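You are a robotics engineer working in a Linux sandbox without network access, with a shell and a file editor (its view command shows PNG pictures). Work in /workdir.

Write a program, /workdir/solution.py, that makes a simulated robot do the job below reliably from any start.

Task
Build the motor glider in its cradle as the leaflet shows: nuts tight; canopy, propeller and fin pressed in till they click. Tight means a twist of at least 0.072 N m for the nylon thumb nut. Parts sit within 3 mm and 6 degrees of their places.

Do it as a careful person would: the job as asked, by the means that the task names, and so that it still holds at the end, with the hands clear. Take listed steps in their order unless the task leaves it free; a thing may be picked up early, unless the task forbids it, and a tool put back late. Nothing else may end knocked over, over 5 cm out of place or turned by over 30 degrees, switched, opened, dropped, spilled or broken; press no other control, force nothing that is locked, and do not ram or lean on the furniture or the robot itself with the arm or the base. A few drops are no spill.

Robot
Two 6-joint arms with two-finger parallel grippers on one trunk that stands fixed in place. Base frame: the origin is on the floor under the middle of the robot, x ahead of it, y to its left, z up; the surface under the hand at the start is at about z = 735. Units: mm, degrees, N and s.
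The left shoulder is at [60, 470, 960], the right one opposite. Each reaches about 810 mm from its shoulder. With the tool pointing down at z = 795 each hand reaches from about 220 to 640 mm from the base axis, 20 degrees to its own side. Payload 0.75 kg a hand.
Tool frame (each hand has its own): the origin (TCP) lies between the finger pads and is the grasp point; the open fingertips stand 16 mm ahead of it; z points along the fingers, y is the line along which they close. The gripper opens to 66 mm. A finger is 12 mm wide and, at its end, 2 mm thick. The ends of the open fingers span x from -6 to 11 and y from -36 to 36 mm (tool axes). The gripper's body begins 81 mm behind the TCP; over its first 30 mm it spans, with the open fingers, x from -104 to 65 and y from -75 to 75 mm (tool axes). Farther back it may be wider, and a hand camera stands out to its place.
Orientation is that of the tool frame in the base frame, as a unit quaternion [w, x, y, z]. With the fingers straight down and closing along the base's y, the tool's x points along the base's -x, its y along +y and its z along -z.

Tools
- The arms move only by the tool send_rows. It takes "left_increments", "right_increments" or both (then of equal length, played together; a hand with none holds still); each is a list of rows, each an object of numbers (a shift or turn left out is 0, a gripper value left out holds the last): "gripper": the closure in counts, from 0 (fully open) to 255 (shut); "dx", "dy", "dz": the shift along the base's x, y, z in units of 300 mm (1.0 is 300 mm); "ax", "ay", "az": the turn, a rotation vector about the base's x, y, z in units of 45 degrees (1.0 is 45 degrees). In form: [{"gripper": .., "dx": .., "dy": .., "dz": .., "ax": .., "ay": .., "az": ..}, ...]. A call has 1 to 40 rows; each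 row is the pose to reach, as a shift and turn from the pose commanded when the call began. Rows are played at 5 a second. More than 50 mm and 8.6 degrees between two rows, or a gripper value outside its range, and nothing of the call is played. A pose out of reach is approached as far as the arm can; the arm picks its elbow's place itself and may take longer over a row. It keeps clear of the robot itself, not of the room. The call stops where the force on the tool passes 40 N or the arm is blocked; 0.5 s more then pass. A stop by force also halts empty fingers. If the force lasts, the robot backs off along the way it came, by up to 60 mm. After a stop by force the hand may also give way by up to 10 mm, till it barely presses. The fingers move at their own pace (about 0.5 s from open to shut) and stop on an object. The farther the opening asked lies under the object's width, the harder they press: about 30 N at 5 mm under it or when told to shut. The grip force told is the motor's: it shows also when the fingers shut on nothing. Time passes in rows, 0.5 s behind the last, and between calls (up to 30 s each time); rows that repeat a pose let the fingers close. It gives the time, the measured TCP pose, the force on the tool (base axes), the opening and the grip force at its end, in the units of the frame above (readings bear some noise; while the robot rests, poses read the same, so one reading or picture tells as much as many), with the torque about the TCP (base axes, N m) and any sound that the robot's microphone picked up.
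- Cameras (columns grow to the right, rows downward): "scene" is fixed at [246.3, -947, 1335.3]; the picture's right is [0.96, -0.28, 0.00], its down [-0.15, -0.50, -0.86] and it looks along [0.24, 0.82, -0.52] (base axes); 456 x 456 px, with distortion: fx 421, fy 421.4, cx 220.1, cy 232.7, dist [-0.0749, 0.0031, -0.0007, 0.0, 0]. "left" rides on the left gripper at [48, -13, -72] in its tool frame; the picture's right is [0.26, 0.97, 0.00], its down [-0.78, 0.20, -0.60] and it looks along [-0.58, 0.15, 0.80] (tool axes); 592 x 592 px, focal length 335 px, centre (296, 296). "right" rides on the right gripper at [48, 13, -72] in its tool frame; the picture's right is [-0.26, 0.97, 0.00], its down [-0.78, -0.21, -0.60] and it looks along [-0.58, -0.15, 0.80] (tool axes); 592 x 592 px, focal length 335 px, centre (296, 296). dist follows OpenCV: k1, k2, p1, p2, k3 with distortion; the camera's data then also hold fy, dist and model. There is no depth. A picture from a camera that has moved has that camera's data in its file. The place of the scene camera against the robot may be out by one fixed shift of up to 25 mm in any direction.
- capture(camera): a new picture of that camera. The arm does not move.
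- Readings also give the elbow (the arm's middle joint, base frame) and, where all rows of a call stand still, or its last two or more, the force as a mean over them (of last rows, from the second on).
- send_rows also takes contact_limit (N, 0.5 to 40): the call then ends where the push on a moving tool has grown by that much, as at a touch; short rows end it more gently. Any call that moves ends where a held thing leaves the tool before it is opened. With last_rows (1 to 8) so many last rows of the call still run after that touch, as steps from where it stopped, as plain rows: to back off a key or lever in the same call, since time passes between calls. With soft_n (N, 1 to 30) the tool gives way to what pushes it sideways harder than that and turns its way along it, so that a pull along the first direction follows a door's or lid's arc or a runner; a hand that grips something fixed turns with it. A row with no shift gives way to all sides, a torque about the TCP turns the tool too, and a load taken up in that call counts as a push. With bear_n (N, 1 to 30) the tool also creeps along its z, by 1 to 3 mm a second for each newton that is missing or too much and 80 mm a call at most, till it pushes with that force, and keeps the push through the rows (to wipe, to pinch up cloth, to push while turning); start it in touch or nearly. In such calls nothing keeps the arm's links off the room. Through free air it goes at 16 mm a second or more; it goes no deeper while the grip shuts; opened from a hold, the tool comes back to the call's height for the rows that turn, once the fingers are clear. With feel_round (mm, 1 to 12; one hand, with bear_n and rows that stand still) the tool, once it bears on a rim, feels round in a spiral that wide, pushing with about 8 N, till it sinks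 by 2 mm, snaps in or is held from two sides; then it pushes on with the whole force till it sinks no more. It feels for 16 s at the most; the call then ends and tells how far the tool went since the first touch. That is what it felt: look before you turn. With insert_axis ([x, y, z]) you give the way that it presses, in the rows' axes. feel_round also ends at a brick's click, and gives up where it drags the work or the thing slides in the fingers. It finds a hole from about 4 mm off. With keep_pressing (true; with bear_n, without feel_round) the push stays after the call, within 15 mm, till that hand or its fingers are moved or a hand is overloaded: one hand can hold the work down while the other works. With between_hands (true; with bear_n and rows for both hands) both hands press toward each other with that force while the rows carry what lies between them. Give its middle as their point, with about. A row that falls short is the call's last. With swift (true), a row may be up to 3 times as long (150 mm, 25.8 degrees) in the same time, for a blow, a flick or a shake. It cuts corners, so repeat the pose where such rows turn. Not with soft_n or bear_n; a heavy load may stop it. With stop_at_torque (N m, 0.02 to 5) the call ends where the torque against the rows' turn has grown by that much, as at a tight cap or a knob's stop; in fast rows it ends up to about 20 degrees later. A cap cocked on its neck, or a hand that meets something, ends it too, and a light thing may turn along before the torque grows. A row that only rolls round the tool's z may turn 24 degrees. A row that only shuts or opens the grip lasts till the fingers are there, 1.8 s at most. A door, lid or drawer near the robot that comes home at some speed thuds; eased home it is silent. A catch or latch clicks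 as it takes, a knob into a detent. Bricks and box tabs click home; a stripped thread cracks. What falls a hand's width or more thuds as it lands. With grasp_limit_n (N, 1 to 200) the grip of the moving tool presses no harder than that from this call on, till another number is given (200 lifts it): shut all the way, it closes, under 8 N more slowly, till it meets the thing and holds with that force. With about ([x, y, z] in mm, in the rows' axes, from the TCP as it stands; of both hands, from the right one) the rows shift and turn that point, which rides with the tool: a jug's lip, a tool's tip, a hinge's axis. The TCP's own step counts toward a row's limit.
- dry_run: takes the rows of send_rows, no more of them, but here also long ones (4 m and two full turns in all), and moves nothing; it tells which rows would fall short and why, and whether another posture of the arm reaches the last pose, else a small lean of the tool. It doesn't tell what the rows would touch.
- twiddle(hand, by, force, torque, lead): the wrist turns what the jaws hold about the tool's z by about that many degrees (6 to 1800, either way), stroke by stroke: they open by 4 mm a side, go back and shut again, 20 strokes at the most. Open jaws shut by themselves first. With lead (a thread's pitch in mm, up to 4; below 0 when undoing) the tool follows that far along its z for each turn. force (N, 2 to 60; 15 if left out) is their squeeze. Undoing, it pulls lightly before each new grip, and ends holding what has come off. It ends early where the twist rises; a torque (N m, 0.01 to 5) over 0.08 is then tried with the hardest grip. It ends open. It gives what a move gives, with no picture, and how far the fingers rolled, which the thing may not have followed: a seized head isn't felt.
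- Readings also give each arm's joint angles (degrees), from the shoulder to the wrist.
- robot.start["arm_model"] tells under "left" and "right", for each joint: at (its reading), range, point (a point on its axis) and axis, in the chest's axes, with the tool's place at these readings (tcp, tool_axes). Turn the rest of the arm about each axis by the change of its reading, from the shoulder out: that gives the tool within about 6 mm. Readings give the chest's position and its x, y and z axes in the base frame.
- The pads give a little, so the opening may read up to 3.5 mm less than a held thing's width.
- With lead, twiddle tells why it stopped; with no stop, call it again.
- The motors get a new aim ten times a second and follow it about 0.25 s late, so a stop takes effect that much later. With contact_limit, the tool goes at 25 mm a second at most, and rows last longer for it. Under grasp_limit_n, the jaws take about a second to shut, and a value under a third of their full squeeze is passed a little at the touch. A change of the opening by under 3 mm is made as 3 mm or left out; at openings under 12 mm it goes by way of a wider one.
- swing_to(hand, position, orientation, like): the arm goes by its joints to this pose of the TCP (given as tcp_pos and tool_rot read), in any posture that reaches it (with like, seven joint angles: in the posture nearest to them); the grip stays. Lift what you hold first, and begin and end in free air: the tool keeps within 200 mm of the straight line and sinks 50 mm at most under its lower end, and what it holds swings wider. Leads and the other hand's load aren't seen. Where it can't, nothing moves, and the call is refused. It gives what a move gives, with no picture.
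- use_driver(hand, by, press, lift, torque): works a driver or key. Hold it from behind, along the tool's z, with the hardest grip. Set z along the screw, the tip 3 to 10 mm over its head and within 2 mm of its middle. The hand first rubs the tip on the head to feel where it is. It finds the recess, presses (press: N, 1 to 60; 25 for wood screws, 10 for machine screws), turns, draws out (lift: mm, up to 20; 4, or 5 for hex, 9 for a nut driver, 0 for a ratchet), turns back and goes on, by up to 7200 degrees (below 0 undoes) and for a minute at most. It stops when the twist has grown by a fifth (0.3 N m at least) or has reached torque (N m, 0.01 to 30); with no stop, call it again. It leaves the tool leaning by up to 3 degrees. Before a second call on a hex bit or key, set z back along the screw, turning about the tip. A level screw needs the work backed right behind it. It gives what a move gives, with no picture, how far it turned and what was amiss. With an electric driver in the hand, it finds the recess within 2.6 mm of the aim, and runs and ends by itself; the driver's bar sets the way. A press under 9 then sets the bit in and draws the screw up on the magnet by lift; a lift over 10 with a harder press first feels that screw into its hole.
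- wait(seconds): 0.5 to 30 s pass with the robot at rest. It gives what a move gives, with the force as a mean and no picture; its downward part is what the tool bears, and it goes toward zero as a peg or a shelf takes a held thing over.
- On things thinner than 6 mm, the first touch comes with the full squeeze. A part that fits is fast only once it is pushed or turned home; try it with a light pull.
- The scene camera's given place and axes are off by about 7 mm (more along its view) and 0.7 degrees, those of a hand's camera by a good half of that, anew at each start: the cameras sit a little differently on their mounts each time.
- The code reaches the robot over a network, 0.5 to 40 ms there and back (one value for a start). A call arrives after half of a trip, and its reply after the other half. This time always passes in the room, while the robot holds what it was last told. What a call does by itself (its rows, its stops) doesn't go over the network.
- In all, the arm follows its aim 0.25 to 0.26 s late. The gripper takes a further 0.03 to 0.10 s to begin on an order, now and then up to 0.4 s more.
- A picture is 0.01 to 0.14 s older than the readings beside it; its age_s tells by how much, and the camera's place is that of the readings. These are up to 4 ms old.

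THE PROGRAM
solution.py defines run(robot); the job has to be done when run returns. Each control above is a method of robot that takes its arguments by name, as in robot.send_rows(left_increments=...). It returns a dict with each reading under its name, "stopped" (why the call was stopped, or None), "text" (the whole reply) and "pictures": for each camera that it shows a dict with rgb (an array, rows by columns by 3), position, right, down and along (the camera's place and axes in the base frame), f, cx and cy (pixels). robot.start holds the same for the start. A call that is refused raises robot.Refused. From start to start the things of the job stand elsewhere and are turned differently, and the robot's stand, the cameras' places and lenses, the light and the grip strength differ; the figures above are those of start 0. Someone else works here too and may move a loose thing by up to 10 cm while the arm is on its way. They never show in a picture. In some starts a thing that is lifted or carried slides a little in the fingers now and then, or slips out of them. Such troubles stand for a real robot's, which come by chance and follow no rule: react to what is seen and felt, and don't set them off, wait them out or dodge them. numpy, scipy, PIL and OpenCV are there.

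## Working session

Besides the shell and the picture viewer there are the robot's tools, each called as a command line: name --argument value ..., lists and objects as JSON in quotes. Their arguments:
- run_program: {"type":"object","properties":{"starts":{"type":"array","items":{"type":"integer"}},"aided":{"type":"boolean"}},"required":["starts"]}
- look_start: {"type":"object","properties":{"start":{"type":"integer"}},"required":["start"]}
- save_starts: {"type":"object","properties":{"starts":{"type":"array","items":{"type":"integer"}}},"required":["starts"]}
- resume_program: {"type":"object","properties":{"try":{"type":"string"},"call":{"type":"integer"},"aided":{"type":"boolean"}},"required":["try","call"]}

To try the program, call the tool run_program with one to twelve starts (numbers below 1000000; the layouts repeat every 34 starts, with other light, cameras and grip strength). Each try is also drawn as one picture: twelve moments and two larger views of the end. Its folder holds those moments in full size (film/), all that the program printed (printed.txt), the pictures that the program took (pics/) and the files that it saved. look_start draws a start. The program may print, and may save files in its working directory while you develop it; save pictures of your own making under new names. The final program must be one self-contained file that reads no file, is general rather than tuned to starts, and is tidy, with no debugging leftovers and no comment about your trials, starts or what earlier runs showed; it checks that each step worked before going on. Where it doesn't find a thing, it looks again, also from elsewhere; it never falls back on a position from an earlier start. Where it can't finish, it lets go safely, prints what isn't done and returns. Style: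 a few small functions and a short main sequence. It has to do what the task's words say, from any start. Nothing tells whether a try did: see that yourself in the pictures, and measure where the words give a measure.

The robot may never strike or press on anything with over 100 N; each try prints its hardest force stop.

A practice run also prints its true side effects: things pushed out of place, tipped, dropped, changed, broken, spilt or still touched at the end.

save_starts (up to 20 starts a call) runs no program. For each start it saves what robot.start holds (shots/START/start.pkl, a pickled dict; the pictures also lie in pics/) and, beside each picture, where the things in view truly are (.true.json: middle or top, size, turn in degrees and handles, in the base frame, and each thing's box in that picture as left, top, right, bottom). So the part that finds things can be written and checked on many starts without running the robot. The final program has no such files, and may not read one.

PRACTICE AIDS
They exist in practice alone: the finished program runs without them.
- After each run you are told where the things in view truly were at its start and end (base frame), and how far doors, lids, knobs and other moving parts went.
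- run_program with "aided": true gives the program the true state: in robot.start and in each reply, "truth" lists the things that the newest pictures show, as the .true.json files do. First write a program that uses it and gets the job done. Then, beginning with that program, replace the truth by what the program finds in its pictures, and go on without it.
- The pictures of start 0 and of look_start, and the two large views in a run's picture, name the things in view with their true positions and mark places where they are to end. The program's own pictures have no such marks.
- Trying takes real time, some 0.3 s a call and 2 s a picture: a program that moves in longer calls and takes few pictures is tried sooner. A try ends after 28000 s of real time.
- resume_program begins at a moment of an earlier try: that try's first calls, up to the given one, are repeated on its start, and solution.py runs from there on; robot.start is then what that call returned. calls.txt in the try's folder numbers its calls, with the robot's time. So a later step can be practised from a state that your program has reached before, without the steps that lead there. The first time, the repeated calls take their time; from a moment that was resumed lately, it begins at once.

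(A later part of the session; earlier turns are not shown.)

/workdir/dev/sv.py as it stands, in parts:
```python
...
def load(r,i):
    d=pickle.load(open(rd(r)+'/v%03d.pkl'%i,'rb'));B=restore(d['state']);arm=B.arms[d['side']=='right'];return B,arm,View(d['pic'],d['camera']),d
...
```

```bash
cd /workdir; echo == 45; W=250 dev/lg 043_start45 50; echo == 68;  W=170 dev/lg 043_start68 75
```

```text
== 45
97 v29 push 5.50 1.58 [ 0.87 0. -0.13] [-3. 12.5 3.1]
98 v29 push 8.00 1.48 [ 0.98 0. -0.15] [-2.3 17. 3.6]
99 v29 !!  {'heard': 'snap'}
99 v29 push 10.50 0.41 [ 1.28 0. -0.2 ] [-3.7 20.6 8. ]
101 v29 TR [('fuselage', [15.9, -4.6, 68.0], (0.0), 0, [36.0, 100.0]), ('propeller', [15.3, 209.6, 56.0], (-90.0), 90, [39.0, 73.0])]
102 v29 look l no grid
104 v30 TR [('fuselage', [15.9, -4.6, 68.0], (0.0), 0, [36.0, 100.0]), ('propeller', [15.4, 210.6, 56.0], (-90.0), 90, [39.0, 73.0])]
105 v31 pinch [ 15.06 217.11 54.57] 33.30
107 v31 TR [('fuselage', [15.9, -4.6, 68.0], (0.0), 0, [36.0, 100.0]), ('propeller', [15.4, 210.6, 56.0], (-90.0), 90, [39.0, 73.0])]
110 v32 glider 84 123 [ 0.61 -0.61 0.09 -0.01 -0.09 -0.03]
110 v32 seated propeller [(137, 170), (138, 168)] [-0.19 0.04 0.22 0.05 0.51 -1.15]
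110 v32 CHECKPOINT done5 110
111 v32 TRUTH [('fuse', [16, -5, 68], 0, 0), ('batt', [-88, 368, 10], 213, 0), ('rece', [90, 256, 10], 141, 0), ('serv', [-113, -315, 13], -14, 0), ('serv', [27, -482, -1], 237, 90), ('cano', [15, 123, 76], 1, 0), ('prop', [15, 211, 56], -90, 90), ('
115 v32 look l no grid
116 v33 rehearsed [ 1.85 2.31 6.6 -0.06 -0.27 -0.07]
117 v33 rehearsed [-0.72 0.59 10.07 -0.07 -0.27 -0.18]
118 v33 rehearsed [-0. 1.53 8.85 0.17 -0.05 0.28]
119 v33 rehearsed [ 0.1 -0.33 8.74 0.07 0.16 -0.17]
123 v34 rehearsed [-3.73 -2.04 -0.8 -0.35 0.27 -0.1 ]
124 v34 rehearsed [ 1.08 -0.15 1.66 0.08 -0.1 -0.22]
126 v34 stroke [([147.5 , -1.96, -0.57, -0.05, 0.26, 0.38]), ([152.24, -1.39, 0.15, 0.49, -0.45, -0.49])] [-0.5 1.1 1. ]
132 v34 look l no grid
134 v36 squares [188, 67, 72, 26, 24]
136 v37 squares [162, 0, 2, 85, 95]
136 v37 board [([421.77, -17. , 747.54]), ([420.61, -19.43, 749.79])] [(2.5813826171032503), (2.039451333909142)]
141 v38 rehearsed [ 0.37 0.9 2.49 -0. 0.09 0.06]
142 v38 rehearsed [ 0.64 -0.11 2.88 0. 0.09 0.06]
143 v38 rehearsed [-0.1 0.19 7.06 -0.01 -0.03 0.06]
144 v38 rehearsed [-0.2 0.09 7.56 -0.01 -0.03 0.06]
148 v39 rehearsed [-4.06 -1.23 2.37 -0.09 0.05 0.03]
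149 v39 rehearsed [-0.29 -0.29 -1.15 -0.1 0.05 0.03]
151 v39 stroke [([145.87, -1.95, -1.57, -0.21, -0. , 0.02]), ([152.32, -1.85, 0.16, 0.49, -0.33, -0.84])] [-0.3 0.5 0.4]
157 v39 look l no grid
159 v41 squares [185, 70, 71, 25, 21]
161 v42 squares [165, 0, 12, 84, 92]
161 v42 board [([423.35, -18. , 751.83]), ([420.49, -19.61, 749.88])] [(2.499555260649), (2.0821648190291935)]
165 v42 look l no grid
166 v43 rehearsed [ 0.79 1.48 4.83 -0.11 -0.07 -0. ]
167 v43 rehearsed [0.13 1.95 7.61 0.01 0.03 0.01]
168 v43 rehearsed [0.12 0.16 6.6 0.12 0.03 0.01]
169 v43 rehearsed [-0.43 -1.15 7.6 0. 0.03 -0.1 ]
173 v44 rehearsed [-2.3 1.11 1.73 0.14 0.1 0.28]
174 v44 rehearsed [-1.39 -1.4 -0.31 -0.2 0.23 -0.18]
176 v44 stroke [([148.35, -3.56, -0.02, -0.78, -0.21, 0.49]), ([151.6 , 0.27, -0.12, 0.48, -0.46, 0.08])] [0.1 1. 0.4]
182 v44 look l no grid
184 v46 squares [185, 69, 74, 28, 20]
186 v47 squares [161, 0, 0, 88, 94]
186 v47 board [([423.08, -17.95, 751.74]), ([421. , -19.47, 749.79])] [(2.492775848938251), (1.9882740458456956)]
187 v47 TRUTH [('fuse', [16, -5, 68], 0, 0), ('batt', [-88, 368, 10], 213, 0), ('rece', [90, 256, 10], 141, 0), ('serv', [-113, -315, 13], -14, 0), ('serv', [27, -482, -1], 237, 90), ('cano', [15, 123, 76], 1, 0), ('prop', [15, 211, 56], -90, 90), ('
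187 v47 {'name': 'blue project board', 'centre': [413.0, -19.0, 771.0], 'size': [900.0, 390.0, 72.0], 'yaw': -88.0, 'tilt': 0, 'foot_top_z': [735.0, 807.0]}
== 68
67 v21 gripped 41.30 21.20 42 [ 1.32 -1.3 0.26] [0.1 0.5 3.6]
68 v22 load canopy [(92, 180), (161, 176)] [6.19 0.31 1.58 0.61 2.12 0.43]
71 v22 look l no grid
71 v23 load canopy [(166, 175)] [ 0.25 0.05 -0.25 -0.31 -1.1 0.06]
71 v23 glider 84 85 [ 1.01 0.28 -0.04 -0.01 -0.25 -0.05]
71 v23 offset 66.30 [ 2.71 -48.91 0. ] [ 1.33 -1.02 -0.06]
72 v23 rehearsed [ 0.78 1.64 1.98 -0.44 -0.01 0.5 ]
73 v23 rehearsed [-0.88 0.99 -0.48 0.58 0.21 -0.1 ]
74 v24 load canopy [(165, 175)] [ 0.08 -0.04 -0.05 0.05 0.29 -0.19]
74 v24 glider 39 43 [ 0.58 0.31 -0. 0. -0.28 -0.04]
74 v24 offset 22.59 [-0.65 0.73 0. ] [0.12 0.34 0.04]
74 v24 CHECKPOINT over4 74
75 v24 peck 0.34 [ 0.28 -0.99 0. ] [-0.7 0.5 0.4]
76 v25 load canopy [(164, 174)] [-0.12 0.02 0.14 -0.18 -0.14 0.05]
76 v25 glider 51 55 [ 0.6 0.5 -0.34 0.08 -0.18 -0.03]
76 v25 offset 9.43 [ 0.49 -0.7 0. ] [-0.18 -0.03 -0.05]
77 v25 push 3.00 1.60 [ 0.7 -1.13 0. ] [-0.1 1. 5.6]
78 v25 push 5.50 0.77 [ 0.09 -0.87 0. ] [ 1.7 -0.2 8.7]
79 v25 push 8.00 0.60 [-0.39 -0.43 0. ] [ 1.6 -0.8 11.5]
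80 v25 push 10.50 0.61 [-0.8 0.06 0. ] [ 2.6 -1. 12.7]
81 v25 push 13.00 0.44 [-0.81 0.29 0. ] [ 1.7 -2. 14.7]
82 v25 push 15.50 0.29 [-1.42 1.12 0. ] [ 3.1 -1.2 15.7]
83 v25 push 18.00 0.13 [-1.74 1.54 0. ] [ 1.5 0. 18.4]
84 v25 push 20.50 -0.19 [-1.79 1.75 0. ] [-0.2 0.9 21.8]
85 v25 push 23.00 -0.49 [-1.89 2.05 0. ] [ 0.7 1.3 23.1]
86 v25 push 25.50 -1.37 [-2.15 2.04 0. ] [-1.2 1.5 26.6]
90 v25 look l no grid
90 v26 load canopy [(158, 175)] [ 0.7 -0.2 -1.53 1.03 3.33 -0.88]
90 v26 glider 101 102 [ 0.02 2.57 -0. -0.01 0.14 0.02]
90 v26 offset 58.31 [ 1.31 -48.49 0. ] [-3.44 -1.27 0.97]
91 v26 rehearsed [ 3.14 -0.5 6.9 -0.57 -0.87 0.28]
92 v26 rehearsed [ 1.07 -0.08 0.02 0.03 0.15 0.05]
93 v26 look l no grid
93 v27 load canopy [(156, 175)] [-0.04 0.12 0.14 0.12 0.35 -0.23]
93 v27 glider 37 39 [ 0.12 2.72 0.1 0.01 -0.01 -0.01]
93 v27 offset 22.94 [ 1.02 -0.27 0. ] [-0.34 0.22 0.35]
93 v27 CHECKPOINT over4 93
94 v27 peck -1.65 [-2.75 1.54 0. ] [-1.1 2.4 2. ]
95 v28 load canopy [(165, 175)] [ 0.06 -0.03 -0.05 0.16 0.63 -0.28]
95 v28 glider 103 105 [ 0.32 2.38 0.54 0.08 0.01 -0.06]
95 v28 offset 7.58 [-2.61 1.94 0. ] [-0.48 0.29 0.27]
96 v28 push 3.00 0.86 [-0.31 0.7 0. ] [-2.1 4.6 6.3]
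97 v28 push 5.50 0.14 [-0.1 0.44 0. ] [-1.1 2.3 8.2]
98 v28 push 8.00 -0.02 [0.01 0.27 0. ] [-1.6 2.4 10.5]
99 v28 push 10.50 -0.05 [0.17 0.14 0. ] [-1.2 2. 13.5]
100 v28 push 13.00 -0.15 [0.1 0.04 0. ] [ 0.5 0.9 15.1]
101 v28 push 15.50 -0.31 [0.04 0.27 0. ] [ 0.7 1.3 17.9]
102 v28 push 18.00 -0.53 [-0.01 0.42 0. ] [ 0.1 0.1 19.5]
103 v28 push 20.50 -0.73 [-0.5 0.82 0. ] [ 0.9 0.5 21. ]
104 v28 push 23.00 -0.98 [-0.9 1.55 0. ] [ 0.5 1.7 22.1]
105 v28 push 25.50 -4.16 [-1.25 5.19 0. ] [-0.6 4.2 25.8]
109 v29 load canopy [(48, 179), (163, 190)] [-0.02 0.48 -3.44 0.82 18.34 -1.56]
109 v29 glider 80 80 [-0.41 7.16 0.16 0. 0.18 0.31]
109 v29 offset 62.77 [-27.7 -7.21 0. ] [-18.62 -1.24 1.45]
110 v29 rehearsed [ 1.85 1.61 8.15 -0.61 -0.48 -0.25]
111 v29 rehearsed [ 0.45 -0.24 0.81 -0.02 -0.1 0.15]
112 v30 load canopy [(162, 188)] [-0. -0.06 -0.06 0.23 -0.19 0.13]
112 v30 glider 14 14 [-0.59 7.11 -0.02 -0. 0.25 0.05]
112 v30 offset 23.88 [0.77 0.45 0. ] [-0.08 -0.31 0.02]
112 v30 CHECKPOINT over4 112
113 v30 peck -0.35 [-0.68 0.56 0. ] [-0.3 0.2 0.6]
114 v31 load canopy [(152, 189)] [-0.15 -0.03 0.04 0.09 0.32 -0.13]
114 v31 glider 91 102 [-0.47 6.65 0.5 -0.08 0.32 0.14]
114 v31 offset 8.63 [-0.34 1.11 0. ] [-0.14 -0.28 0.4 ]
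115 v31 push 3.00 0.36 [-0.15 1.3 0. ] [-2.2 2.3 7.6]
116 v31 push 5.50 -0.74 [0.35 0.79 0. ] [-0.9 0.7 7.6]
117 v31 push 8.00 -1.99 [0.23 1.11 0. ] [-0.6 1.1 9.4]
118 v31 push 10.50 -2.79 [0.08 0.86 0. ] [-0.3 0.9 12.1]
119 v31 push 13.00 -3.19 [0.09 0.86 0. ] [ 0.7 1.1 13.2]
120 v31 push 15.50 -3.84 [0.12 1.08 0. ] [ 0.5 0.9 17.4]
121 v31 push 18.00 -4.89 [0.19 1.24 0. ] [-0.4 1.5 18. ]
122 v31 push 20.50 -4.99 [0.19 1.14 0. ] [ 0.4 1.2 20.1]
123 v31 push 23.00 -5.50 [0.04 1.14 0. ] [ 1.5 1.7 21.1]
124 v31 push 25.50 -6.40 [0.3 1.38 0. ] [ 0.4 2.1 23.8]
126 v31 TROUBLE the canopy does not go in
```

```bash
cd /workdir; ls runs/043_start45 runs/043_start45/film; W=170 dev/lg 043_start68 200 | head -70 | tail -45; for s in 91 88 45; do W=170 dev/lg 043_start$s | grep -B14 -A2 "snap" | head -24; done
```

```text
runs/043_start45:
calls.pkl
calls.txt
cp_done4.pkl
cp_done5.pkl
cp_over4.pkl
cp_over5.pkl
cp_pulled.pkl
cp_seen.pkl
film
film.png
log.txt
pics
printed.txt
solution.py
v000.pkl
v001.pkl
v002.pkl
v003.pkl
v004.pkl
v005.pkl
v006.pkl
v007.pkl
v008.pkl
v009.pkl
v010.pkl
v011.pkl
v012.pkl
v013.pkl
v014.pkl
v015.pkl
v016.pkl
v017.pkl
v018.pkl
v019.pkl
v020.pkl
v021.pkl
v022.pkl
v023.pkl
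v024.pkl
v025.pkl
v026.pkl
v027.pkl
v028.pkl
v029.pkl
v030.pkl
v031.pkl
v032.pkl
v033.pkl
v034.pkl
v035.pkl
v036.pkl
v037.pkl
v038.pkl
v039.pkl
v040.pkl
v041.pkl
v042.pkl
v043.pkl
v044.pkl
v045.pkl
v046.pkl
v047.pkl

runs/043_start45/film:
00_0s.png
01_27s.png
02_66s.png
03_81s.png
04_106s.png
05_125s.png
06_150s.png
07_186s.png
08_198s.png
09_248s.png
10_326s.png
11_376s.png
49 v14 look l no grid
51 v16 squares [158, 68, 111, 58, 36]
53 v16 look r no grid
55 v18 squares [129, 45, 56, 49, 111]
57 v19 squares [156, 74, 121, 39, 41]
57 v19 board [([383.55, -63.62, 750.3 ]), ([375.48, -58.65, 746.23])] [(0.41079120831646243), (0.8842615424338098)]
58 v19 PLAN canopy left 199 True 20.00 20.00 [ 15. 123.3 64. ]
60 v20 measure canopy 132 161 [ 0.46 -0.5 0.04 -0.09 0. 0.08]
61 v20 rehearsed [ 5.19 0.05 6.7 -0.21 -0.68 0.51]
62 v20 rehearsed [-0.49 0.3 0.05 -0.12 0.28 -0.08]
63 v21 measure canopy 158 190 [-0.06 0.04 0.03 -0.12 -0.08 0. ]
64 v21 arrived [-1.5 1.28 -1.82 0.03 0.31 0.21] [-1.1 1.9 0.9]
65 v21 arrived [ 0.89 -0.37 0.42 0.17 -0.33 0.09] [0.4 0.3 0.9]
67 v21 gripped 41.30 21.20 42 [ 1.32 -1.3 0.26] [0.1 0.5 3.6]
68 v22 load canopy [(92, 180), (161, 176)] [6.19 0.31 1.58 0.61 2.12 0.43]
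71 v22 look l no grid
71 v23 load canopy [(166, 175)] [ 0.25 0.05 -0.25 -0.31 -1.1 0.06]
71 v23 glider 84 85 [ 1.01 0.28 -0.04 -0.01 -0.25 -0.05]
71 v23 offset 66.30 [ 2.71 -48.91 0. ] [ 1.33 -1.02 -0.06]
72 v23 rehearsed [ 0.78 1.64 1.98 -0.44 -0.01 0.5 ]
73 v23 rehearsed [-0.88 0.99 -0.48 0.58 0.21 -0.1 ]
74 v24 load canopy [(165, 175)] [ 0.08 -0.04 -0.05 0.05 0.29 -0.19]
74 v24 glider 39 43 [ 0.58 0.31 -0. 0. -0.28 -0.04]
74 v24 offset 22.59 [-0.65 0.73 0. ] [0.12 0.34 0.04]
74 v24 CHECKPOINT over4 74
75 v24 peck 0.34 [ 0.28 -0.99 0. ] [-0.7 0.5 0.4]
76 v25 load canopy [(164, 174)] [-0.12 0.02 0.14 -0.18 -0.14 0.05]
76 v25 glider 51 55 [ 0.6 0.5 -0.34 0.08 -0.18 -0.03]
76 v25 offset 9.43 [ 0.49 -0.7 0. ] [-0.18 -0.03 -0.05]
77 v25 push 3.00 1.60 [ 0.7 -1.13 0. ] [-0.1 1. 5.6]
78 v25 push 5.50 0.77 [ 0.09 -0.87 0. ] [ 1.7 -0.2 8.7]
79 v25 push 8.00 0.60 [-0.39 -0.43 0. ] [ 1.6 -0.8 11.5]
80 v25 push 10.50 0.61 [-0.8 0.06 0. ] [ 2.6 -1. 12.7]
81 v25 push 13.00 0.44 [-0.81 0.29 0. ] [ 1.7 -2. 14.7]
82 v25 push 15.50 0.29 [-1.42 1.12 0. ] [ 3.1 -1.2 15.7]
83 v25 push 18.00 0.13 [-1.74 1.54 0. ] [ 1.5 0. 18.4]
84 v25 push 20.50 -0.19 [-1.79 1.75 0. ] [-0.2 0.9 21.8]
85 v25 push 23.00 -0.49 [-1.89 2.05 0. ] [ 0.7 1.3 23.1]
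86 v25 push 25.50 -1.37 [-2.15 2.04 0. ] [-1.2 1.5 26.6]
90 v25 look l no grid
90 v26 load canopy [(158, 175)] [ 0.7 -0.2 -1.53 1.03 3.33 -0.88]
90 v26 glider 101 102 [ 0.02 2.57 -0. -0.01 0.14 0.02]
90 v26 offset 58.31 [ 1.31 -48.49 0. ] [-3.44 -1.27 0.97]
91 v26 rehearsed [ 3.14 -0.5 6.9 -0.57 -0.87 0.28]
92 v26 rehearsed [ 1.07 -0.08 0.02 0.03 0.15 0.05]
50 v16 offset 55.38 [-67.4 2.99 0. ] [-0.15 -0.54 -0.15]
51 v16 rehearsed [ 2.01 -0.33 3.29 -0.22 -0.25 0.55]
52 v16 rehearsed [-0.69 0.25 -1.19 -0.01 0.16 0.01]
53 v17 load canopy [(155, 177)] [ 0.09 0. 0.02 -0.2 -0.3 0.03]
53 v17 glider 0 0 [ 0. -0.04 0. 0. 0. 0. ]
53 v17 offset 21.55 [-1.09 0.39 0. ] [0.35 0.29 0.03]
53 v17 CHECKPOINT over4 53
54 v17 peck -0.36 [ 0.39 -0.11 0. ] [ 0.3 -0.5 0.8]
55 v18 load canopy [(138, 176), (136, 177)] [-0.15 -0.06 0.24 -0.04 0.14 0.16]
55 v18 glider 17 17 [ 0.42 -0.05 -0.25 -0.01 -0.19 -0.04]
55 v18 offset 8.94 [0.71 0.39 0. ] [-0.32 -0.03 -0.3 ]
56 v18 push 3.00 1.66 [0.13 1.44 0. ] [-0.6 1.6 6. ]
57 v18 push 5.50 0.80 [0.5 1.39 0. ] [-2. 3.8 10.1]
58 v18 push 8.00 0.50 [0.8 0.99 0. ] [-1.6 2.2 12.8]
59 v18 !!  {'heard': 'snap'}
59 v18 push 10.50 -0.05 [0.9 0.93 0. ] [-0.5 2.8 13.7]
61 v18 TR [('fuselage', [15.0, -3.0, 68.0], (0.0), 1, [36.0, 100.0]), ('canopy', [15.0, 123.0, 77.0], (-1.0), 1, [64.0, 89.0])]
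--
88 v26 glider 67 75 [ 0.78 0.76 0.1 -0. -0.03 0.04]
88 v26 offset 17.44 [-1.54 0. 25.52] [ 0.41 -0.6 -0.43]
89 v26 rehearsed [ 2.21 1.91 1.28 -0.32 0.04 0.12]
90 v26 rehearsed [ 0.29 -0.26 0. 0. 0.01 0.28]
91 v27 load propeller [(75, 240), (74, 250)] [ 0.42 0.01 -0.33 0.07 0.31 -0.26]
91 v27 glider 70 84 [ 0.85 0.68 -0.14 0. 0.05 -0.03]
81 v23 rehearsed [ 0.87 -1.94 1.91 -0.16 -0.26 0.13]
82 v24 load canopy [(178, 210)] [ 0.2 0.13 0.31 0.18 1.53 -0.31]
82 v24 glider 3 15 [-0.03 2.52 -0.03 -0. 0.01 0. ]
82 v24 offset 25.95 [-0.44 -5.02 0. ] [-1.54 -0.49 1.1 ]
82 v24 CHECKPOINT over4 82
83 v24 peck -2.21 [-1.19 1.84 0. ] [-0.6 1.6 0.7]
84 v25 load canopy [(135, 211), (148, 213)] [-0.05 0.08 0.3 -0.01 0.63 -0.27]
84 v25 glider 25 28 [ 0.27 2.11 -1.36 -0.27 -0.13 -0.06]
84 v25 offset 7.87 [-0.33 1.78 0. ] [-0.07 -0.29 0.03]
85 v25 push 3.00 3.41 [0.04 0.94 0. ] [-1.5 1.7 6.8]
86 v25 push 5.50 3.40 [0.19 0.56 0. ] [-2. 3. 9.8]
87 v25 push 8.00 3.02 [0.34 0.04 0. ] [-1.3 2. 16.4]
88 v25 push 10.50 3.12 [ 0.33 -0.36 0. ] [-0.5 0.8 16.1]
89 v25 push 13.00 3.27 [ 0.29 -1.24 0. ] [ 1.9 -4.8 11.4]
90 v25 !!  {'heard': 'snap'}
90 v25 push 15.50 1.24 [ 0.31 -1.7 0. ] [ 1.7 -0.3 17.4]
92 v25 TR [('fuselage', [15.0, -3.0, 68.0], (0.0), 0, [36.0, 100.0]), ('canopy', [14.0, 124.0, 76.0], (0.0), 0, [64.0, 89.0])]
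--
119 v33 offset 15.94 [ 0.72 0. 23.99] [ 0.29 -0.28 -0.15]
120 v33 rehearsed [ 1.15 3.87 2.95 0.04 -0.53 0.19]
121 v33 rehearsed [ 0.26 0.46 -0.16 -0.2 0.04 0.17]
122 v34 load propeller [(73, 229), (53, 243)] [ 0.98 0.1 -1.71 0.09 0.81 0.02]
122 v34 glider 81 97 [ 0.56 0.49 -0. 0. -0.05 0.09]
122 v34 offset 19.56 [ 0.29 0. -0.15] [-0.1 -0.09 0.16]
50 v17 glider 170 179 [-0.65 -0.54 0.24 -0.04 0.29 0.12]
50 v17 offset 45.41 [32.01 2.3 0. ] [ 3.82 0.51 -0.85]
51 v17 rehearsed [ 4.34 -0.71 14.43 -1.28 -1.22 0.16]
52 v17 rehearsed [ 0.98 0.07 0.78 -0.13 0.06 0.09]
53 v18 load canopy [(168, 215), (172, 215)] [ 0.26 -0.03 -0.02 0.18 -0.35 0.13]
53 v18 glider 92 107 [-0.61 -0.78 0.23 -0.09 0.22 0.13]
53 v18 offset 23.99 [0.97 0.77 0. ] [-0.5 0.29 -0.08]
53 v18 CHECKPOINT over4 53
54 v18 peck -1.91 [-1.88 1.81 0. ] [-1.2 1.7 0.6]
55 v19 load canopy [(136, 215), (141, 220)] [ 0.34 -0.03 0.02 -0.01 -0.46 0.05]
55 v19 glider 89 102 [-0.88 -0.61 0.59 -0.05 0.43 0.17]
55 v19 offset 6.83 [-1.63 1.98 0. ] [-0.28 0.37 -0.15]
56 v19 push 3.00 0.53 [0.39 1.62 0. ] [-1.1 2.9 6.1]
57 v19 push 5.50 0.33 [0.74 1.28 0. ] [-2.2 3.6 9.6]
58 v19 !!  {'heard': 'snap'}
58 v19 push 8.00 -0.57 [0.63 1.08 0. ] [-0.6 3.6 9.9]
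60 v19 TR [('fuselage', [15.9, -3.6, 68.0], (0.0), 1, [36.0, 100.0]), ('canopy', [14.3, 122.6, 77.0], (1.0), 1, [64.0, 89.0])]
--
91 v27 look l no grid
91 v28 load propeller [(173, 224), (180, 225)] [-0.04 0.02 0.04 -0.05 -0.26 -0.07]
91 v28 glider 83 96 [-0.09 -0.01 0.02 0. -0.04 0.09]
91 v28 offset 18.52 [0.37 0. 0.65] [0.31 0.06 0.23]
91 v28 CHECKPOINT over5 91
92 v28 peck 4.43 [0.95 0. 0.13] [-3.6 5.7 3.5]
```

View /workdir/runs/043_start45/film.png

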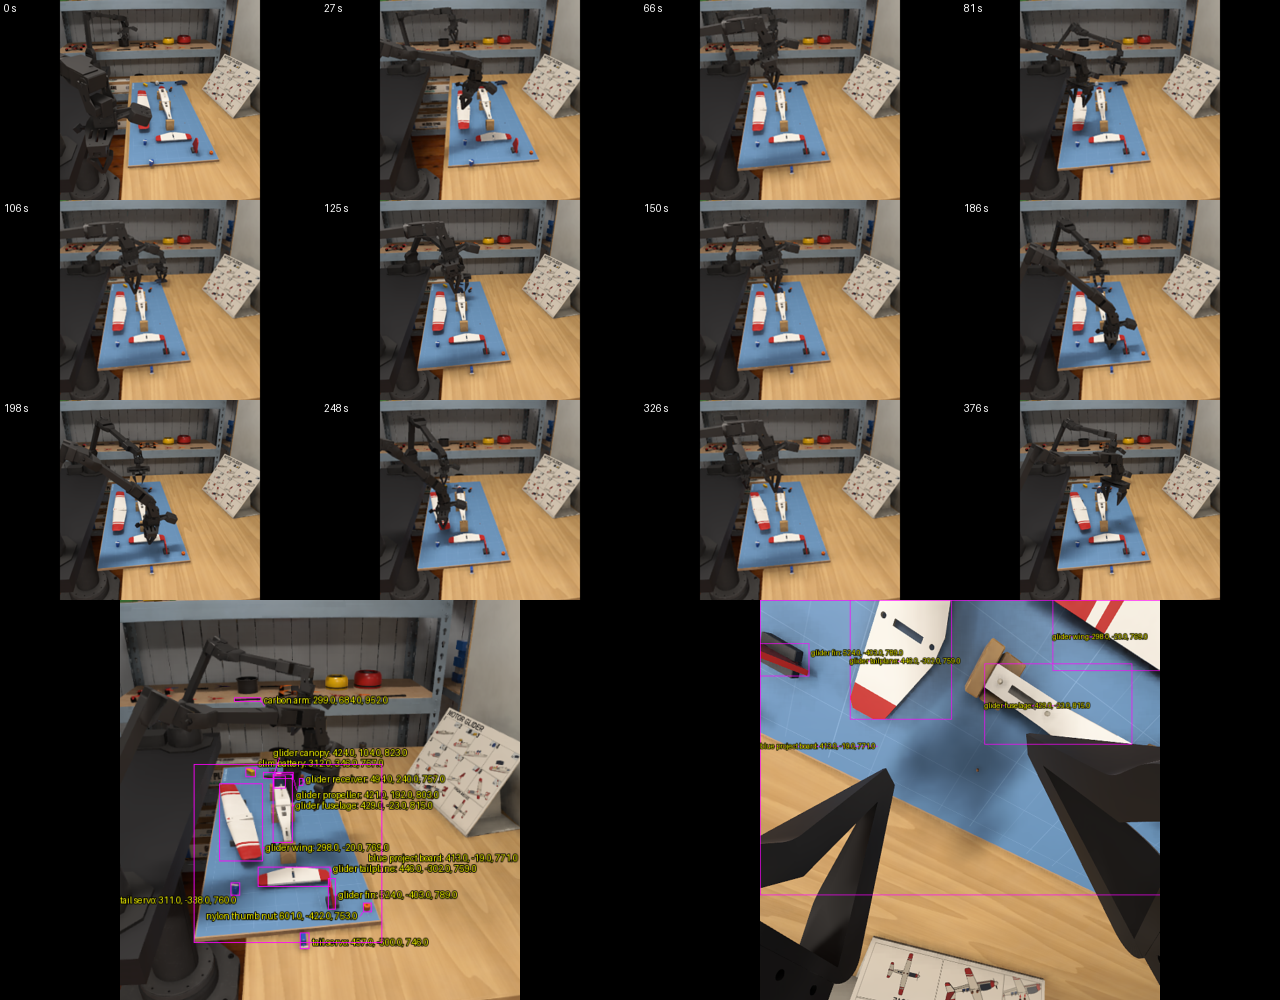

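```bash
cd /workdir; cat dev/sv.py; cat dev/cl.py; cat runs/043_start45/printed.txt | tail -20; grep TRUTH runs/043_start45/log.txt | cut -c1-500
```

```text
"""sv.py run v1 v2 ...: draws logged views with the model edges (state of the next view's dump if it exists)"""
from dv import *
from harness import restore
from h_job import *
def rd(r): return sorted(glob.glob(f'/workdir/runs/{r}*'))[0]
def load(r,i):
    d=pickle.load(open(rd(r)+'/v%03d.pkl'%i,'rb'));B=restore(d['state']);arm=B.arms[d['side']=='right'];return B,arm,View(d['pic'],d['camera']),d
if __name__=='__main__':
    ims=[];A=sys.argv[2:];size=int(A.pop(0)[1:]) if A[0][0]=='s' else 592
    for a in A:
        i,*f=a.split(':');B,arm,v,d=load(sys.argv[1],int(i));items=[(FUSELAGE,FUSELAGE_HOME if 'h' in f else B.fuselage),arm.hand]+[((squashed(arm),arm.tool@arm.hold) if p is arm.load else (p.shape,p.frame)) for p in B.parts if p.frame is not None]
        box=None
        for z in f:
            if z.isdigit(): w=int(z);c=v.project(apply(arm.tool,PINCH+(0,0,8)));x0,y0=np.clip(c-w/2,0,592-w).astype(int);box=(x0,y0,w,w)
        ims.append(lab(draw(v,[] if 'n' in f else items,box=box or (0,0,592,592),size=size,gam=.8),a))
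    n=min(len(ims),max(1,1500//size));ims+=[0*ims[0]]*(-len(ims)%n)
    cv2.imwrite('/workdir/pics/m.png',np.vstack([np.hstack(ims[i:i+n]) for i in range(0,len(ims),n)]))
"""cl.py run first last: the pinch point after each call, in the board frame (calibration of the nearest view)"""
from sv import *
r,a,b=sys.argv[1],int(sys.argv[2]),int(sys.argv[3]);f=open(rd(r)+'/calls.pkl','rb');C=[]
try:
    while 1: C.append(pickle.load(f))
except EOFError: pass
V=[pickle.load(open(p,'rb')) for p in sorted(glob.glob(rd(r)+'/v*.pkl'))];B=restore(min(V,key=lambda d:abs(d['n']-a))['state'])
for n,name,k,rep in C:
    if a<=n<=b:
        for arm in B.arms:
            rows=k.get(arm.side+'_increments')
            if rows:
                arm.read(rep);print(n,arm.side[0],len(rows),'cmd',np.array([rows[-1][q] for q in('dx','dy','dz')])*300,'pinch',apply(arm.tool,PINCH),'gap',arm.gap,arm.squeeze,'F',arm.force,'j',arm.joints.round(1),rep.get('heard') or '',rep['stopped'] or '')
35 75s v13 TRUTH [('fuse', [15, -5, 68], 0, 0), ('batt', [-88, 368, 10], 213, 0), ('rece', [90, 256, 10], 141, 0), ('serv', [-113, -315, 13], -14, 0), ('serv', [27, -482, -1], 237, 90), ('cano', [195, 393, 12], -74, 0), ('prop', [0, 380, 21], -90, 90), ('tail', [23, -284, 12], 0, 0), ('fin', [98, -388, 42], 0, 8), ('wing', [-113, 0, 22], 90, 0), ('nut', [174, -409, 6], 147, 0), ('nut', [103, 306, 6], 144, 0)]
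68 127s v22 TRUTH [('fuse', [16, -4, 68], 0, 0), ('batt', [-88, 368, 10], 213, 0), ('rece', [90, 256, 10], 141, 0), ('serv', [-113, -315, 13], -14, 0), ('serv', [27, -482, -1], 237, 90), ('cano', [15, 123, 76], 1, 0), ('prop', [0, 380, 21], -90, 90), ('prop', [422, 719, 206], 89, 0), ('tail', [23, -284, 12], 0, 0), ('fin', [98, -388, 42], 0, 8), ('wing', [-113, 0, 22], 90, 0), ('nut', [174, -409, 6], 147, 0), ('nut', [103, 306, 6], 144, 0)]
111 198s v32 TRUTH [('fuse', [16, -5, 68], 0, 0), ('batt', [-88, 368, 10], 213, 0), ('rece', [90, 256, 10], 141, 0), ('serv', [-113, -315, 13], -14, 0), ('serv', [27, -482, -1], 237, 90), ('cano', [15, 123, 76], 1, 0), ('prop', [15, 211, 56], -90, 90), ('prop', [422, 719, 206], 89, 0), ('tail', [23, -284, 12], 0, 0), ('fin', [98, -388, 42], 0, 8), ('wing', [-113, 0, 22], 90, 0), ('nut', [174, -409, 6], 147, 0), ('nut', [103, 306, 6], 144, 0)]
187 375s v47 TRUTH [('fuse', [16, -5, 68], 0, 0), ('batt', [-88, 368, 10], 213, 0), ('rece', [90, 256, 10], 141, 0), ('serv', [-113, -315, 13], -14, 0), ('serv', [27, -482, -1], 237, 90), ('cano', [15, 123, 76], 1, 0), ('prop', [15, 211, 56], -90, 90), ('prop', [308, 718, 206], 81, 0), ('tail', [23, -284, 12], 0, 0), ('fin', [98, -388, 42], 0, 8), ('wing', [-115, 3, 22], 101, 0), ('nut', [174, -409, 6], 147, 0), ('nut', [103, 306, 6], 144, 0)]
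```

```bash
cd /workdir/dev; python cl.py 043_start45 111 128; python sv.py 043_start45 s480 33 34 38
```

```text
112 l 17 cmd [-20.34 218.34 236.81] pinch [  5.75 437.42 324.64] gap 66.0 0.0 F [-0.3 -0.2 -0.9] j [-7.8 -5.4 91.1 -1.4 89.2  0.2]  
113 r 12 cmd [-58.34 -42.74 288.31] pinch [ -23.47 -400.86  322.95] gap 65.7 0.0 F [ 0.2  0.8 -1.7] j [ 7.9 -6.8 93.3  0.3 85.5  0.2]  
114 l 17 cmd [-201.86 -200.72 -281.6 ] pinch [-208.23  241.82   47.46] gap 0.0 25.9 F [-1.   0.4  0.3] j [-60.7   9.6 131.9   0.3  40.6 -64.5]  
116 l 11 cmd [  0.62  -1.74 -30.2 ] pinch [-205.98  242.22   23.94] gap 0.0 25.9 F [1.2 1.6 1.1] j [-59.5  13.8 132.7  -1.5  35.4 -62.3]  
117 l 12 cmd [-1.71 -2.41 -6.61] pinch [-208.55  240.5    27.4 ] gap 0.0 25.8 F [2.1 2.8 5.8] j [-60.1  13.2 132.5  -1.5  36.1 -62.7]  
118 l 11 cmd [  0.77  -0.58 -10.09] pinch [-207.83  241.44   26.19] gap 0.0 25.7 F [0.7 2.2 4.1] j [-59.8  13.5 132.4  -1.6  36.2 -62.8]  
119 l 12 cmd [ 0.04 -1.53 -8.85] pinch [-207.72  239.58   26.08] gap 0.0 25.7 F [0.7 3.  4. ] j [-59.8  13.7 132.   -2.1  36.4 -62. ]  
120 l 16 cmd [ -0.31   0.27 -33.73] pinch [-206.42  246.09   24.85] gap 0.0 25.7 F [2.  1.5 2.2] j [-58.9  13.1 133.4  -2.2  35.2 -61.3]  
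121 r 15 cmd [-187.67  147.94 -279.46] pinch [-208.37 -243.16   49.49] gap 0.0 25.7 F [0.6 0.1 1.2] j [ 51.6   3.6 140.3  -1.8  37.2  53.7]  
123 r 11 cmd [  1.31   3.22 -32.65] pinch [-210.97 -241.84   16.12] gap 0.0 25.7 F [-0.4 -1.3  0.6] j [ 51.1  10.7 140.8   0.4  30.5  52. ]  
124 r 13 cmd [3.58 2.1  0.81] pinch [-206.16 -239.96   18.58] gap 0.0 26.1 F [-0.1 -0.9  0.8] j [ 50.6  10.5 140.2   0.5  30.7  51.5]  
125 r 16 cmd [ -1.07   0.14 -26.66] pinch [-207.62 -240.27   -0.49] gap 0.0 25.9 F [-0.3 -1.   1.1] j [ 50.8  14.5 140.5   0.4  26.6  51.4]  
126 l 40 cmd [146.82   4.61  -0.37] pinch [-58.97 244.09  24.3 ] gap 0.0 25.7 F [-0.5  1.1  1. ] j [-39.2  25.1 111.8  -2.3  45.1 -42. ]  
126 r 40 cmd [146.75   7.46  -0.39] pinch [ -55.25 -241.72   -0.32] gap 0.0 25.9 F [-0.3 -0.9  2.8] j [ 33.   27.2 114.7   0.6  39.1  33.9]  
127 l 1 cmd [0. 0. 0.] pinch [-59.08 244.1   24.2 ] gap 0.0 25.7 F [-0.2  1.2  0.6] j [-39.2  25.1 111.9  -2.3  45.1 -41.9]  
128 l 8 cmd [-30.03  -1.05  45.27] pinch [-90.88 244.17  64.99] gap 0.0 25.3 F [ 0.6 -1.1 -1.5] j [-42.5  16.8 115.6  -2.4  50.4 -44.8]  
```

View /workdir/pics/m.png

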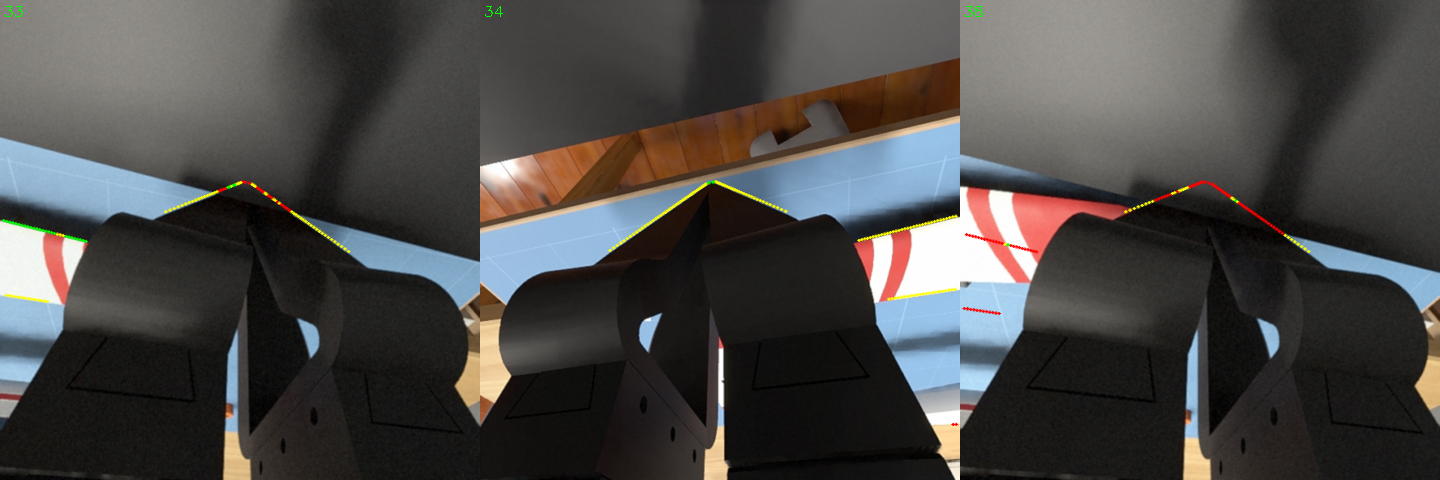

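```bash
cd /workdir/dev; ls ../runs | tail -40 | tr '\n' ' '; cat dv.py | head -40; grep -n "CHECKPOINT\|TROUBLE" ../runs/042_start42/log.txt | cut -c1-100
```

```text
038_start6 038_start7 039_start6 040_start6 041_start15 041_start16 041_start18 041_start19 041_start20 041_start22 041_start25 041_start28 041_start29 041_start30 041_start5 041_start9 042_start34 042_start35 042_start37 042_start40 042_start42 042_start43 042_start54 042_start57 042_start59 042_start68 042_start74 042_start88 043_start37 043_start40 043_start42 043_start43 043_start45 043_start54 043_start57 043_start59 043_start68 043_start74 043_start88 043_start91 import sys;sys.path[:0]=['/workdir/src','/workdir/dev']
import pickle,glob,time,json
from c_view import *
from mont import mont
np.set_printoptions(precision=2,suppress=True,linewidth=170)
def lab(im,t,y=16):
    im=np.ascontiguousarray(im);cv2.putText(im,t,(3,y),0,0.5,(0,255,0),1);return im
def sd(*a): return np.diag(np.array(a,float)**2)
def draw(v,items,others=(),sc=2,gam=0.7,box=None,size=None,pad=25,reach=3):
    S=[]
    for sh,fr in items:
        p,t,ti=v.samples(sh,fr,[o for o in list(others)+list(items) if o[0] is not sh])
        if len(p)==0: continue
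        px,o=v.across(apply(fr,p),t@fr[:3,:3].T);S.append((px,o,v.edges(px,o,ti,reach)))
    if box is None:
        if size and S:
            a=np.vstack([s[0] for s in S]);c=(a.min(0)+a.max(0))/2;w=min(int((a.max(0)-a.min(0)).max()+2*pad),592);x0,y0=np.clip(c-w/2,0,592-w).astype(int);box=(x0,y0,w,w)
        else: box=(0,0,592,592)
    x0,y0,w,h=box
    if size: sc=size/w
    im=cv2.resize(v.rgb[y0:y0+h,x0:x0+w,::-1],(int(round(w*sc)),int(round(h*sc))),interpolation=cv2.INTER_CUBIC);im=(255*(np.clip(im,0,255)/255)**gam).astype('u1')
    f=lambda p:tuple(int(round(16*((a-b+.5)*sc-.5))) for a,b in zip(p,(x0,y0)))
    for px,o,e in S:
        for a,b,c in zip(px,o,e):
            cv2.circle(im,f(a),16,(0,0,255) if np.isnan(c) else (0,255,0) if abs(c)<1 else (0,255,255),-1,cv2.LINE_AA,4)
    return im
def calib(make,p0,obs,prior,reaches=(6,4,3,2,2),verbose=True):
    """make(p, ob)->Shape; obs: list of dict(v, key, others); poses: shared dict in each ob['poses'][key]=(frame, guess, spread)"""
    names=list(p0);p=np.array([p0[k] for k in names],float);pp=p.copy();pr=np.array([1/prior.get(k,prior['*'])**2 for k in names])
    P=obs[0]['poses'];keys=list(P);n=len(p)
    for reach in reaches:
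        H=np.zeros((n+6*len(keys),)*2);b=np.zeros(len(H));allr=[];cache={}
        def shapes(ob):
            k=ob.get('sk')
            if k not in cache: cache[k]=[make(dict(zip(names,p+d)),ob) for d in np.vstack([np.zeros(n),0.02*np.eye(n)])]
            return cache[k]
        for ob in obs:
            v=ob['v'];fr=P[ob['key']][0];sh=shapes(ob);pts,tan,ti=v.samples(sh[0],fr,ob.get('others',()))
            if 'sel' in ob: k=ob['sel'](pts);pts,tan,ti=pts[k],tan[k],ti[k]
            if len(pts)<6: continue
23:13 21s v7 CHECKPOINT seen 13
40:30 62s v11 CHECKPOINT pulled 30
64:50 104s v16 CHECKPOINT over8 50
80:62 112s v20 TROUBLE the wing is not in its seat
```

```bash
cd /workdir; python -c "
import pickle
d=pickle.load(open('shots/11/start.pkl','rb'))
print(d.keys()); print(d['arm_model']['left'])
"; python - <<'E'
import cv2,numpy as np
a=[cv2.imread(f'/workdir/runs/043_start45/film/{n}') for n in ('00_0s.png','11_376s.png')]
print(a[0].shape)
g=lambda im:(255*(im/255.)**.6).astype('u1')
cv2.imwrite('/workdir/pics/m.png',np.hstack([cv2.resize(g(x),(700,700)) for x in a]))
E
```

```text
dict_keys(['stopped', 'text', 'time', 'left_tcp_pos', 'left_tool_rot', 'left_wrist_force', 'left_moment', 'left_finger_gap', 'left_grip_force', 'left_joint angles', 'left_elbow', 'right_tcp_pos', 'right_tool_rot', 'right_wrist_force', 'right_moment', 'right_finger_gap', 'right_grip_force', 'right_joint angles', 'right_elbow', 'chest position', 'chest axes', 'pictures', 'arm_model'])
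{'at': [50.39, 8.68, 0.0, 78.09, -0.01, 94.41, 50.19], 'range': [[-175.0, 175.0], [-104.0, 70.0], [0.0, 0.0], [2.0, 178.0], [-175.0, 175.0], [-105.0, 126.0], [-175.0, 175.0]], 'point': [[60.0, 470.0, -48.0], [60.0, 470.0, 0.0], [60.0, 470.0, 0.0], [126.4, 389.8, 287.6], [253.7, 235.9, 298.8], [317.4, 159.0, 304.4], [316.0, 160.7, 199.7]], 'axis': [[0.0, 0.0, -1.0], [0.7704, 0.6375, 0.0], [0.0, 0.0, 0.0], [0.7704, 0.6375, 0.0], [-0.6365, 0.7692, -0.0562], [0.7704, 0.6376, 0.0002], [0.013, -0.0161, 0.9998]], 'slides': [False, False, False, False, False, False, False], 'tcp': [314.8, 162.2, 104.7], 'tool_axes': [[-0.9999, 0.0026, 0.0123], [0.0028, 0.9999, 0.0161], [-0.0122, 0.0161, -0.9998]]}
(400, 640, 3)
```

View /workdir/pics/m.png

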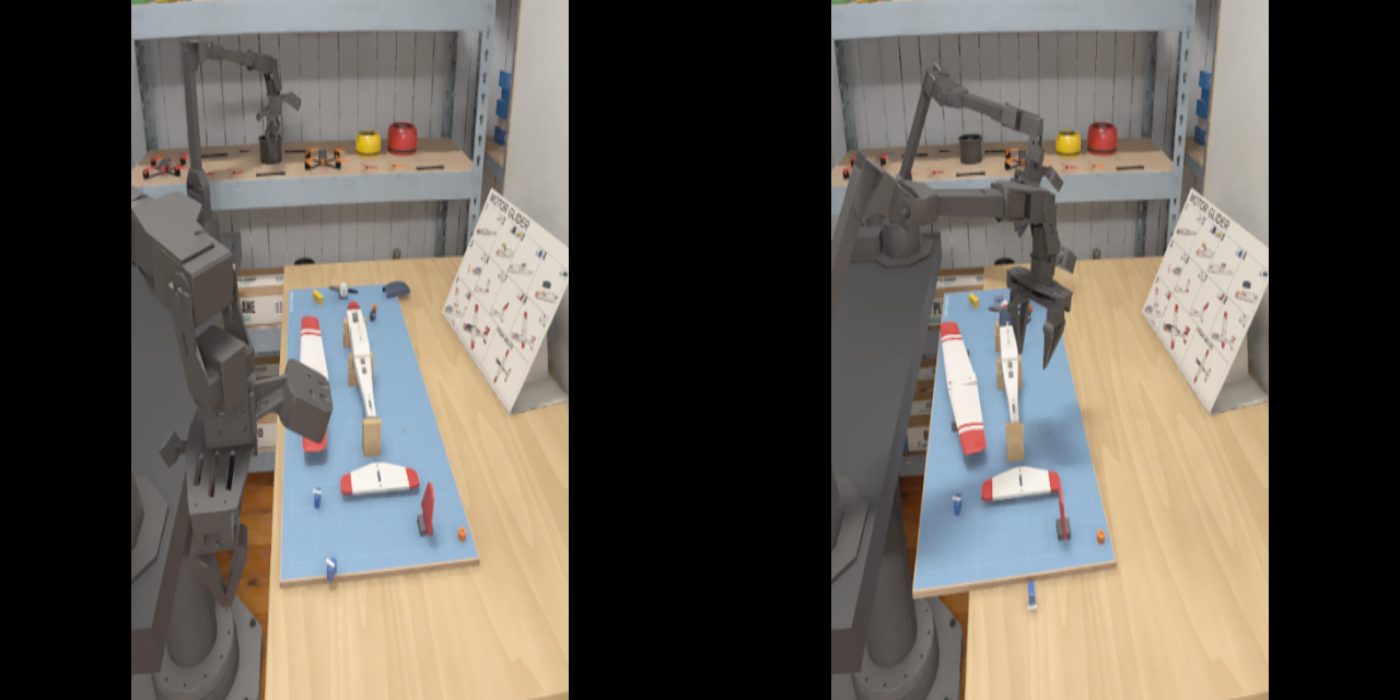

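```bash
cd /workdir/dev; ls ../runs/042_start42/film ../runs/042_start42/pics | tr '\n' ' '; python sv.py 042_start42 s480 14:n 15:n 16:n 18:n 19:n 20:n
```

```text
../runs/042_start42/film: 00_0s.png 01_12s.png 02_21s.png 03_34s.png 04_55s.png 05_63s.png 06_63s.png 07_77s.png 08_92s.png 09_104s.png 10_110s.png 11_112s.png  ../runs/042_start42/pics: 000_left.json 000_left.png 000_right.json 000_right.png 000_scene.json 000_scene.png 004_left.json 004_left.png 006_left.json 006_left.png 009_left.json 009_left.png 011_right.json 011_right.png 014_right.json 014_right.png 016_right.json 016_right.png 017_scene.json 017_scene.png 021_left.json 021_left.png 033_left.json 033_left.png 035_left.json 035_left.png 038_right.json 038_right.png 039_scene.json 039_scene.png 040_scene.json 040_scene.png 045_left.json 045_left.png 049_left.json 049_left.png 054_left.json 054_left.png 060_left.json 060_left.png 064_left.json 064_left.png 066_left.json 066_left.png 069_scene.json 069_scene.png 070_left.json 070_left.png 072_scene.json 072_scene.png 073_left.json 073_left.png 075_scene.json 075_scene.png 076_left.json 076_left.png 
```

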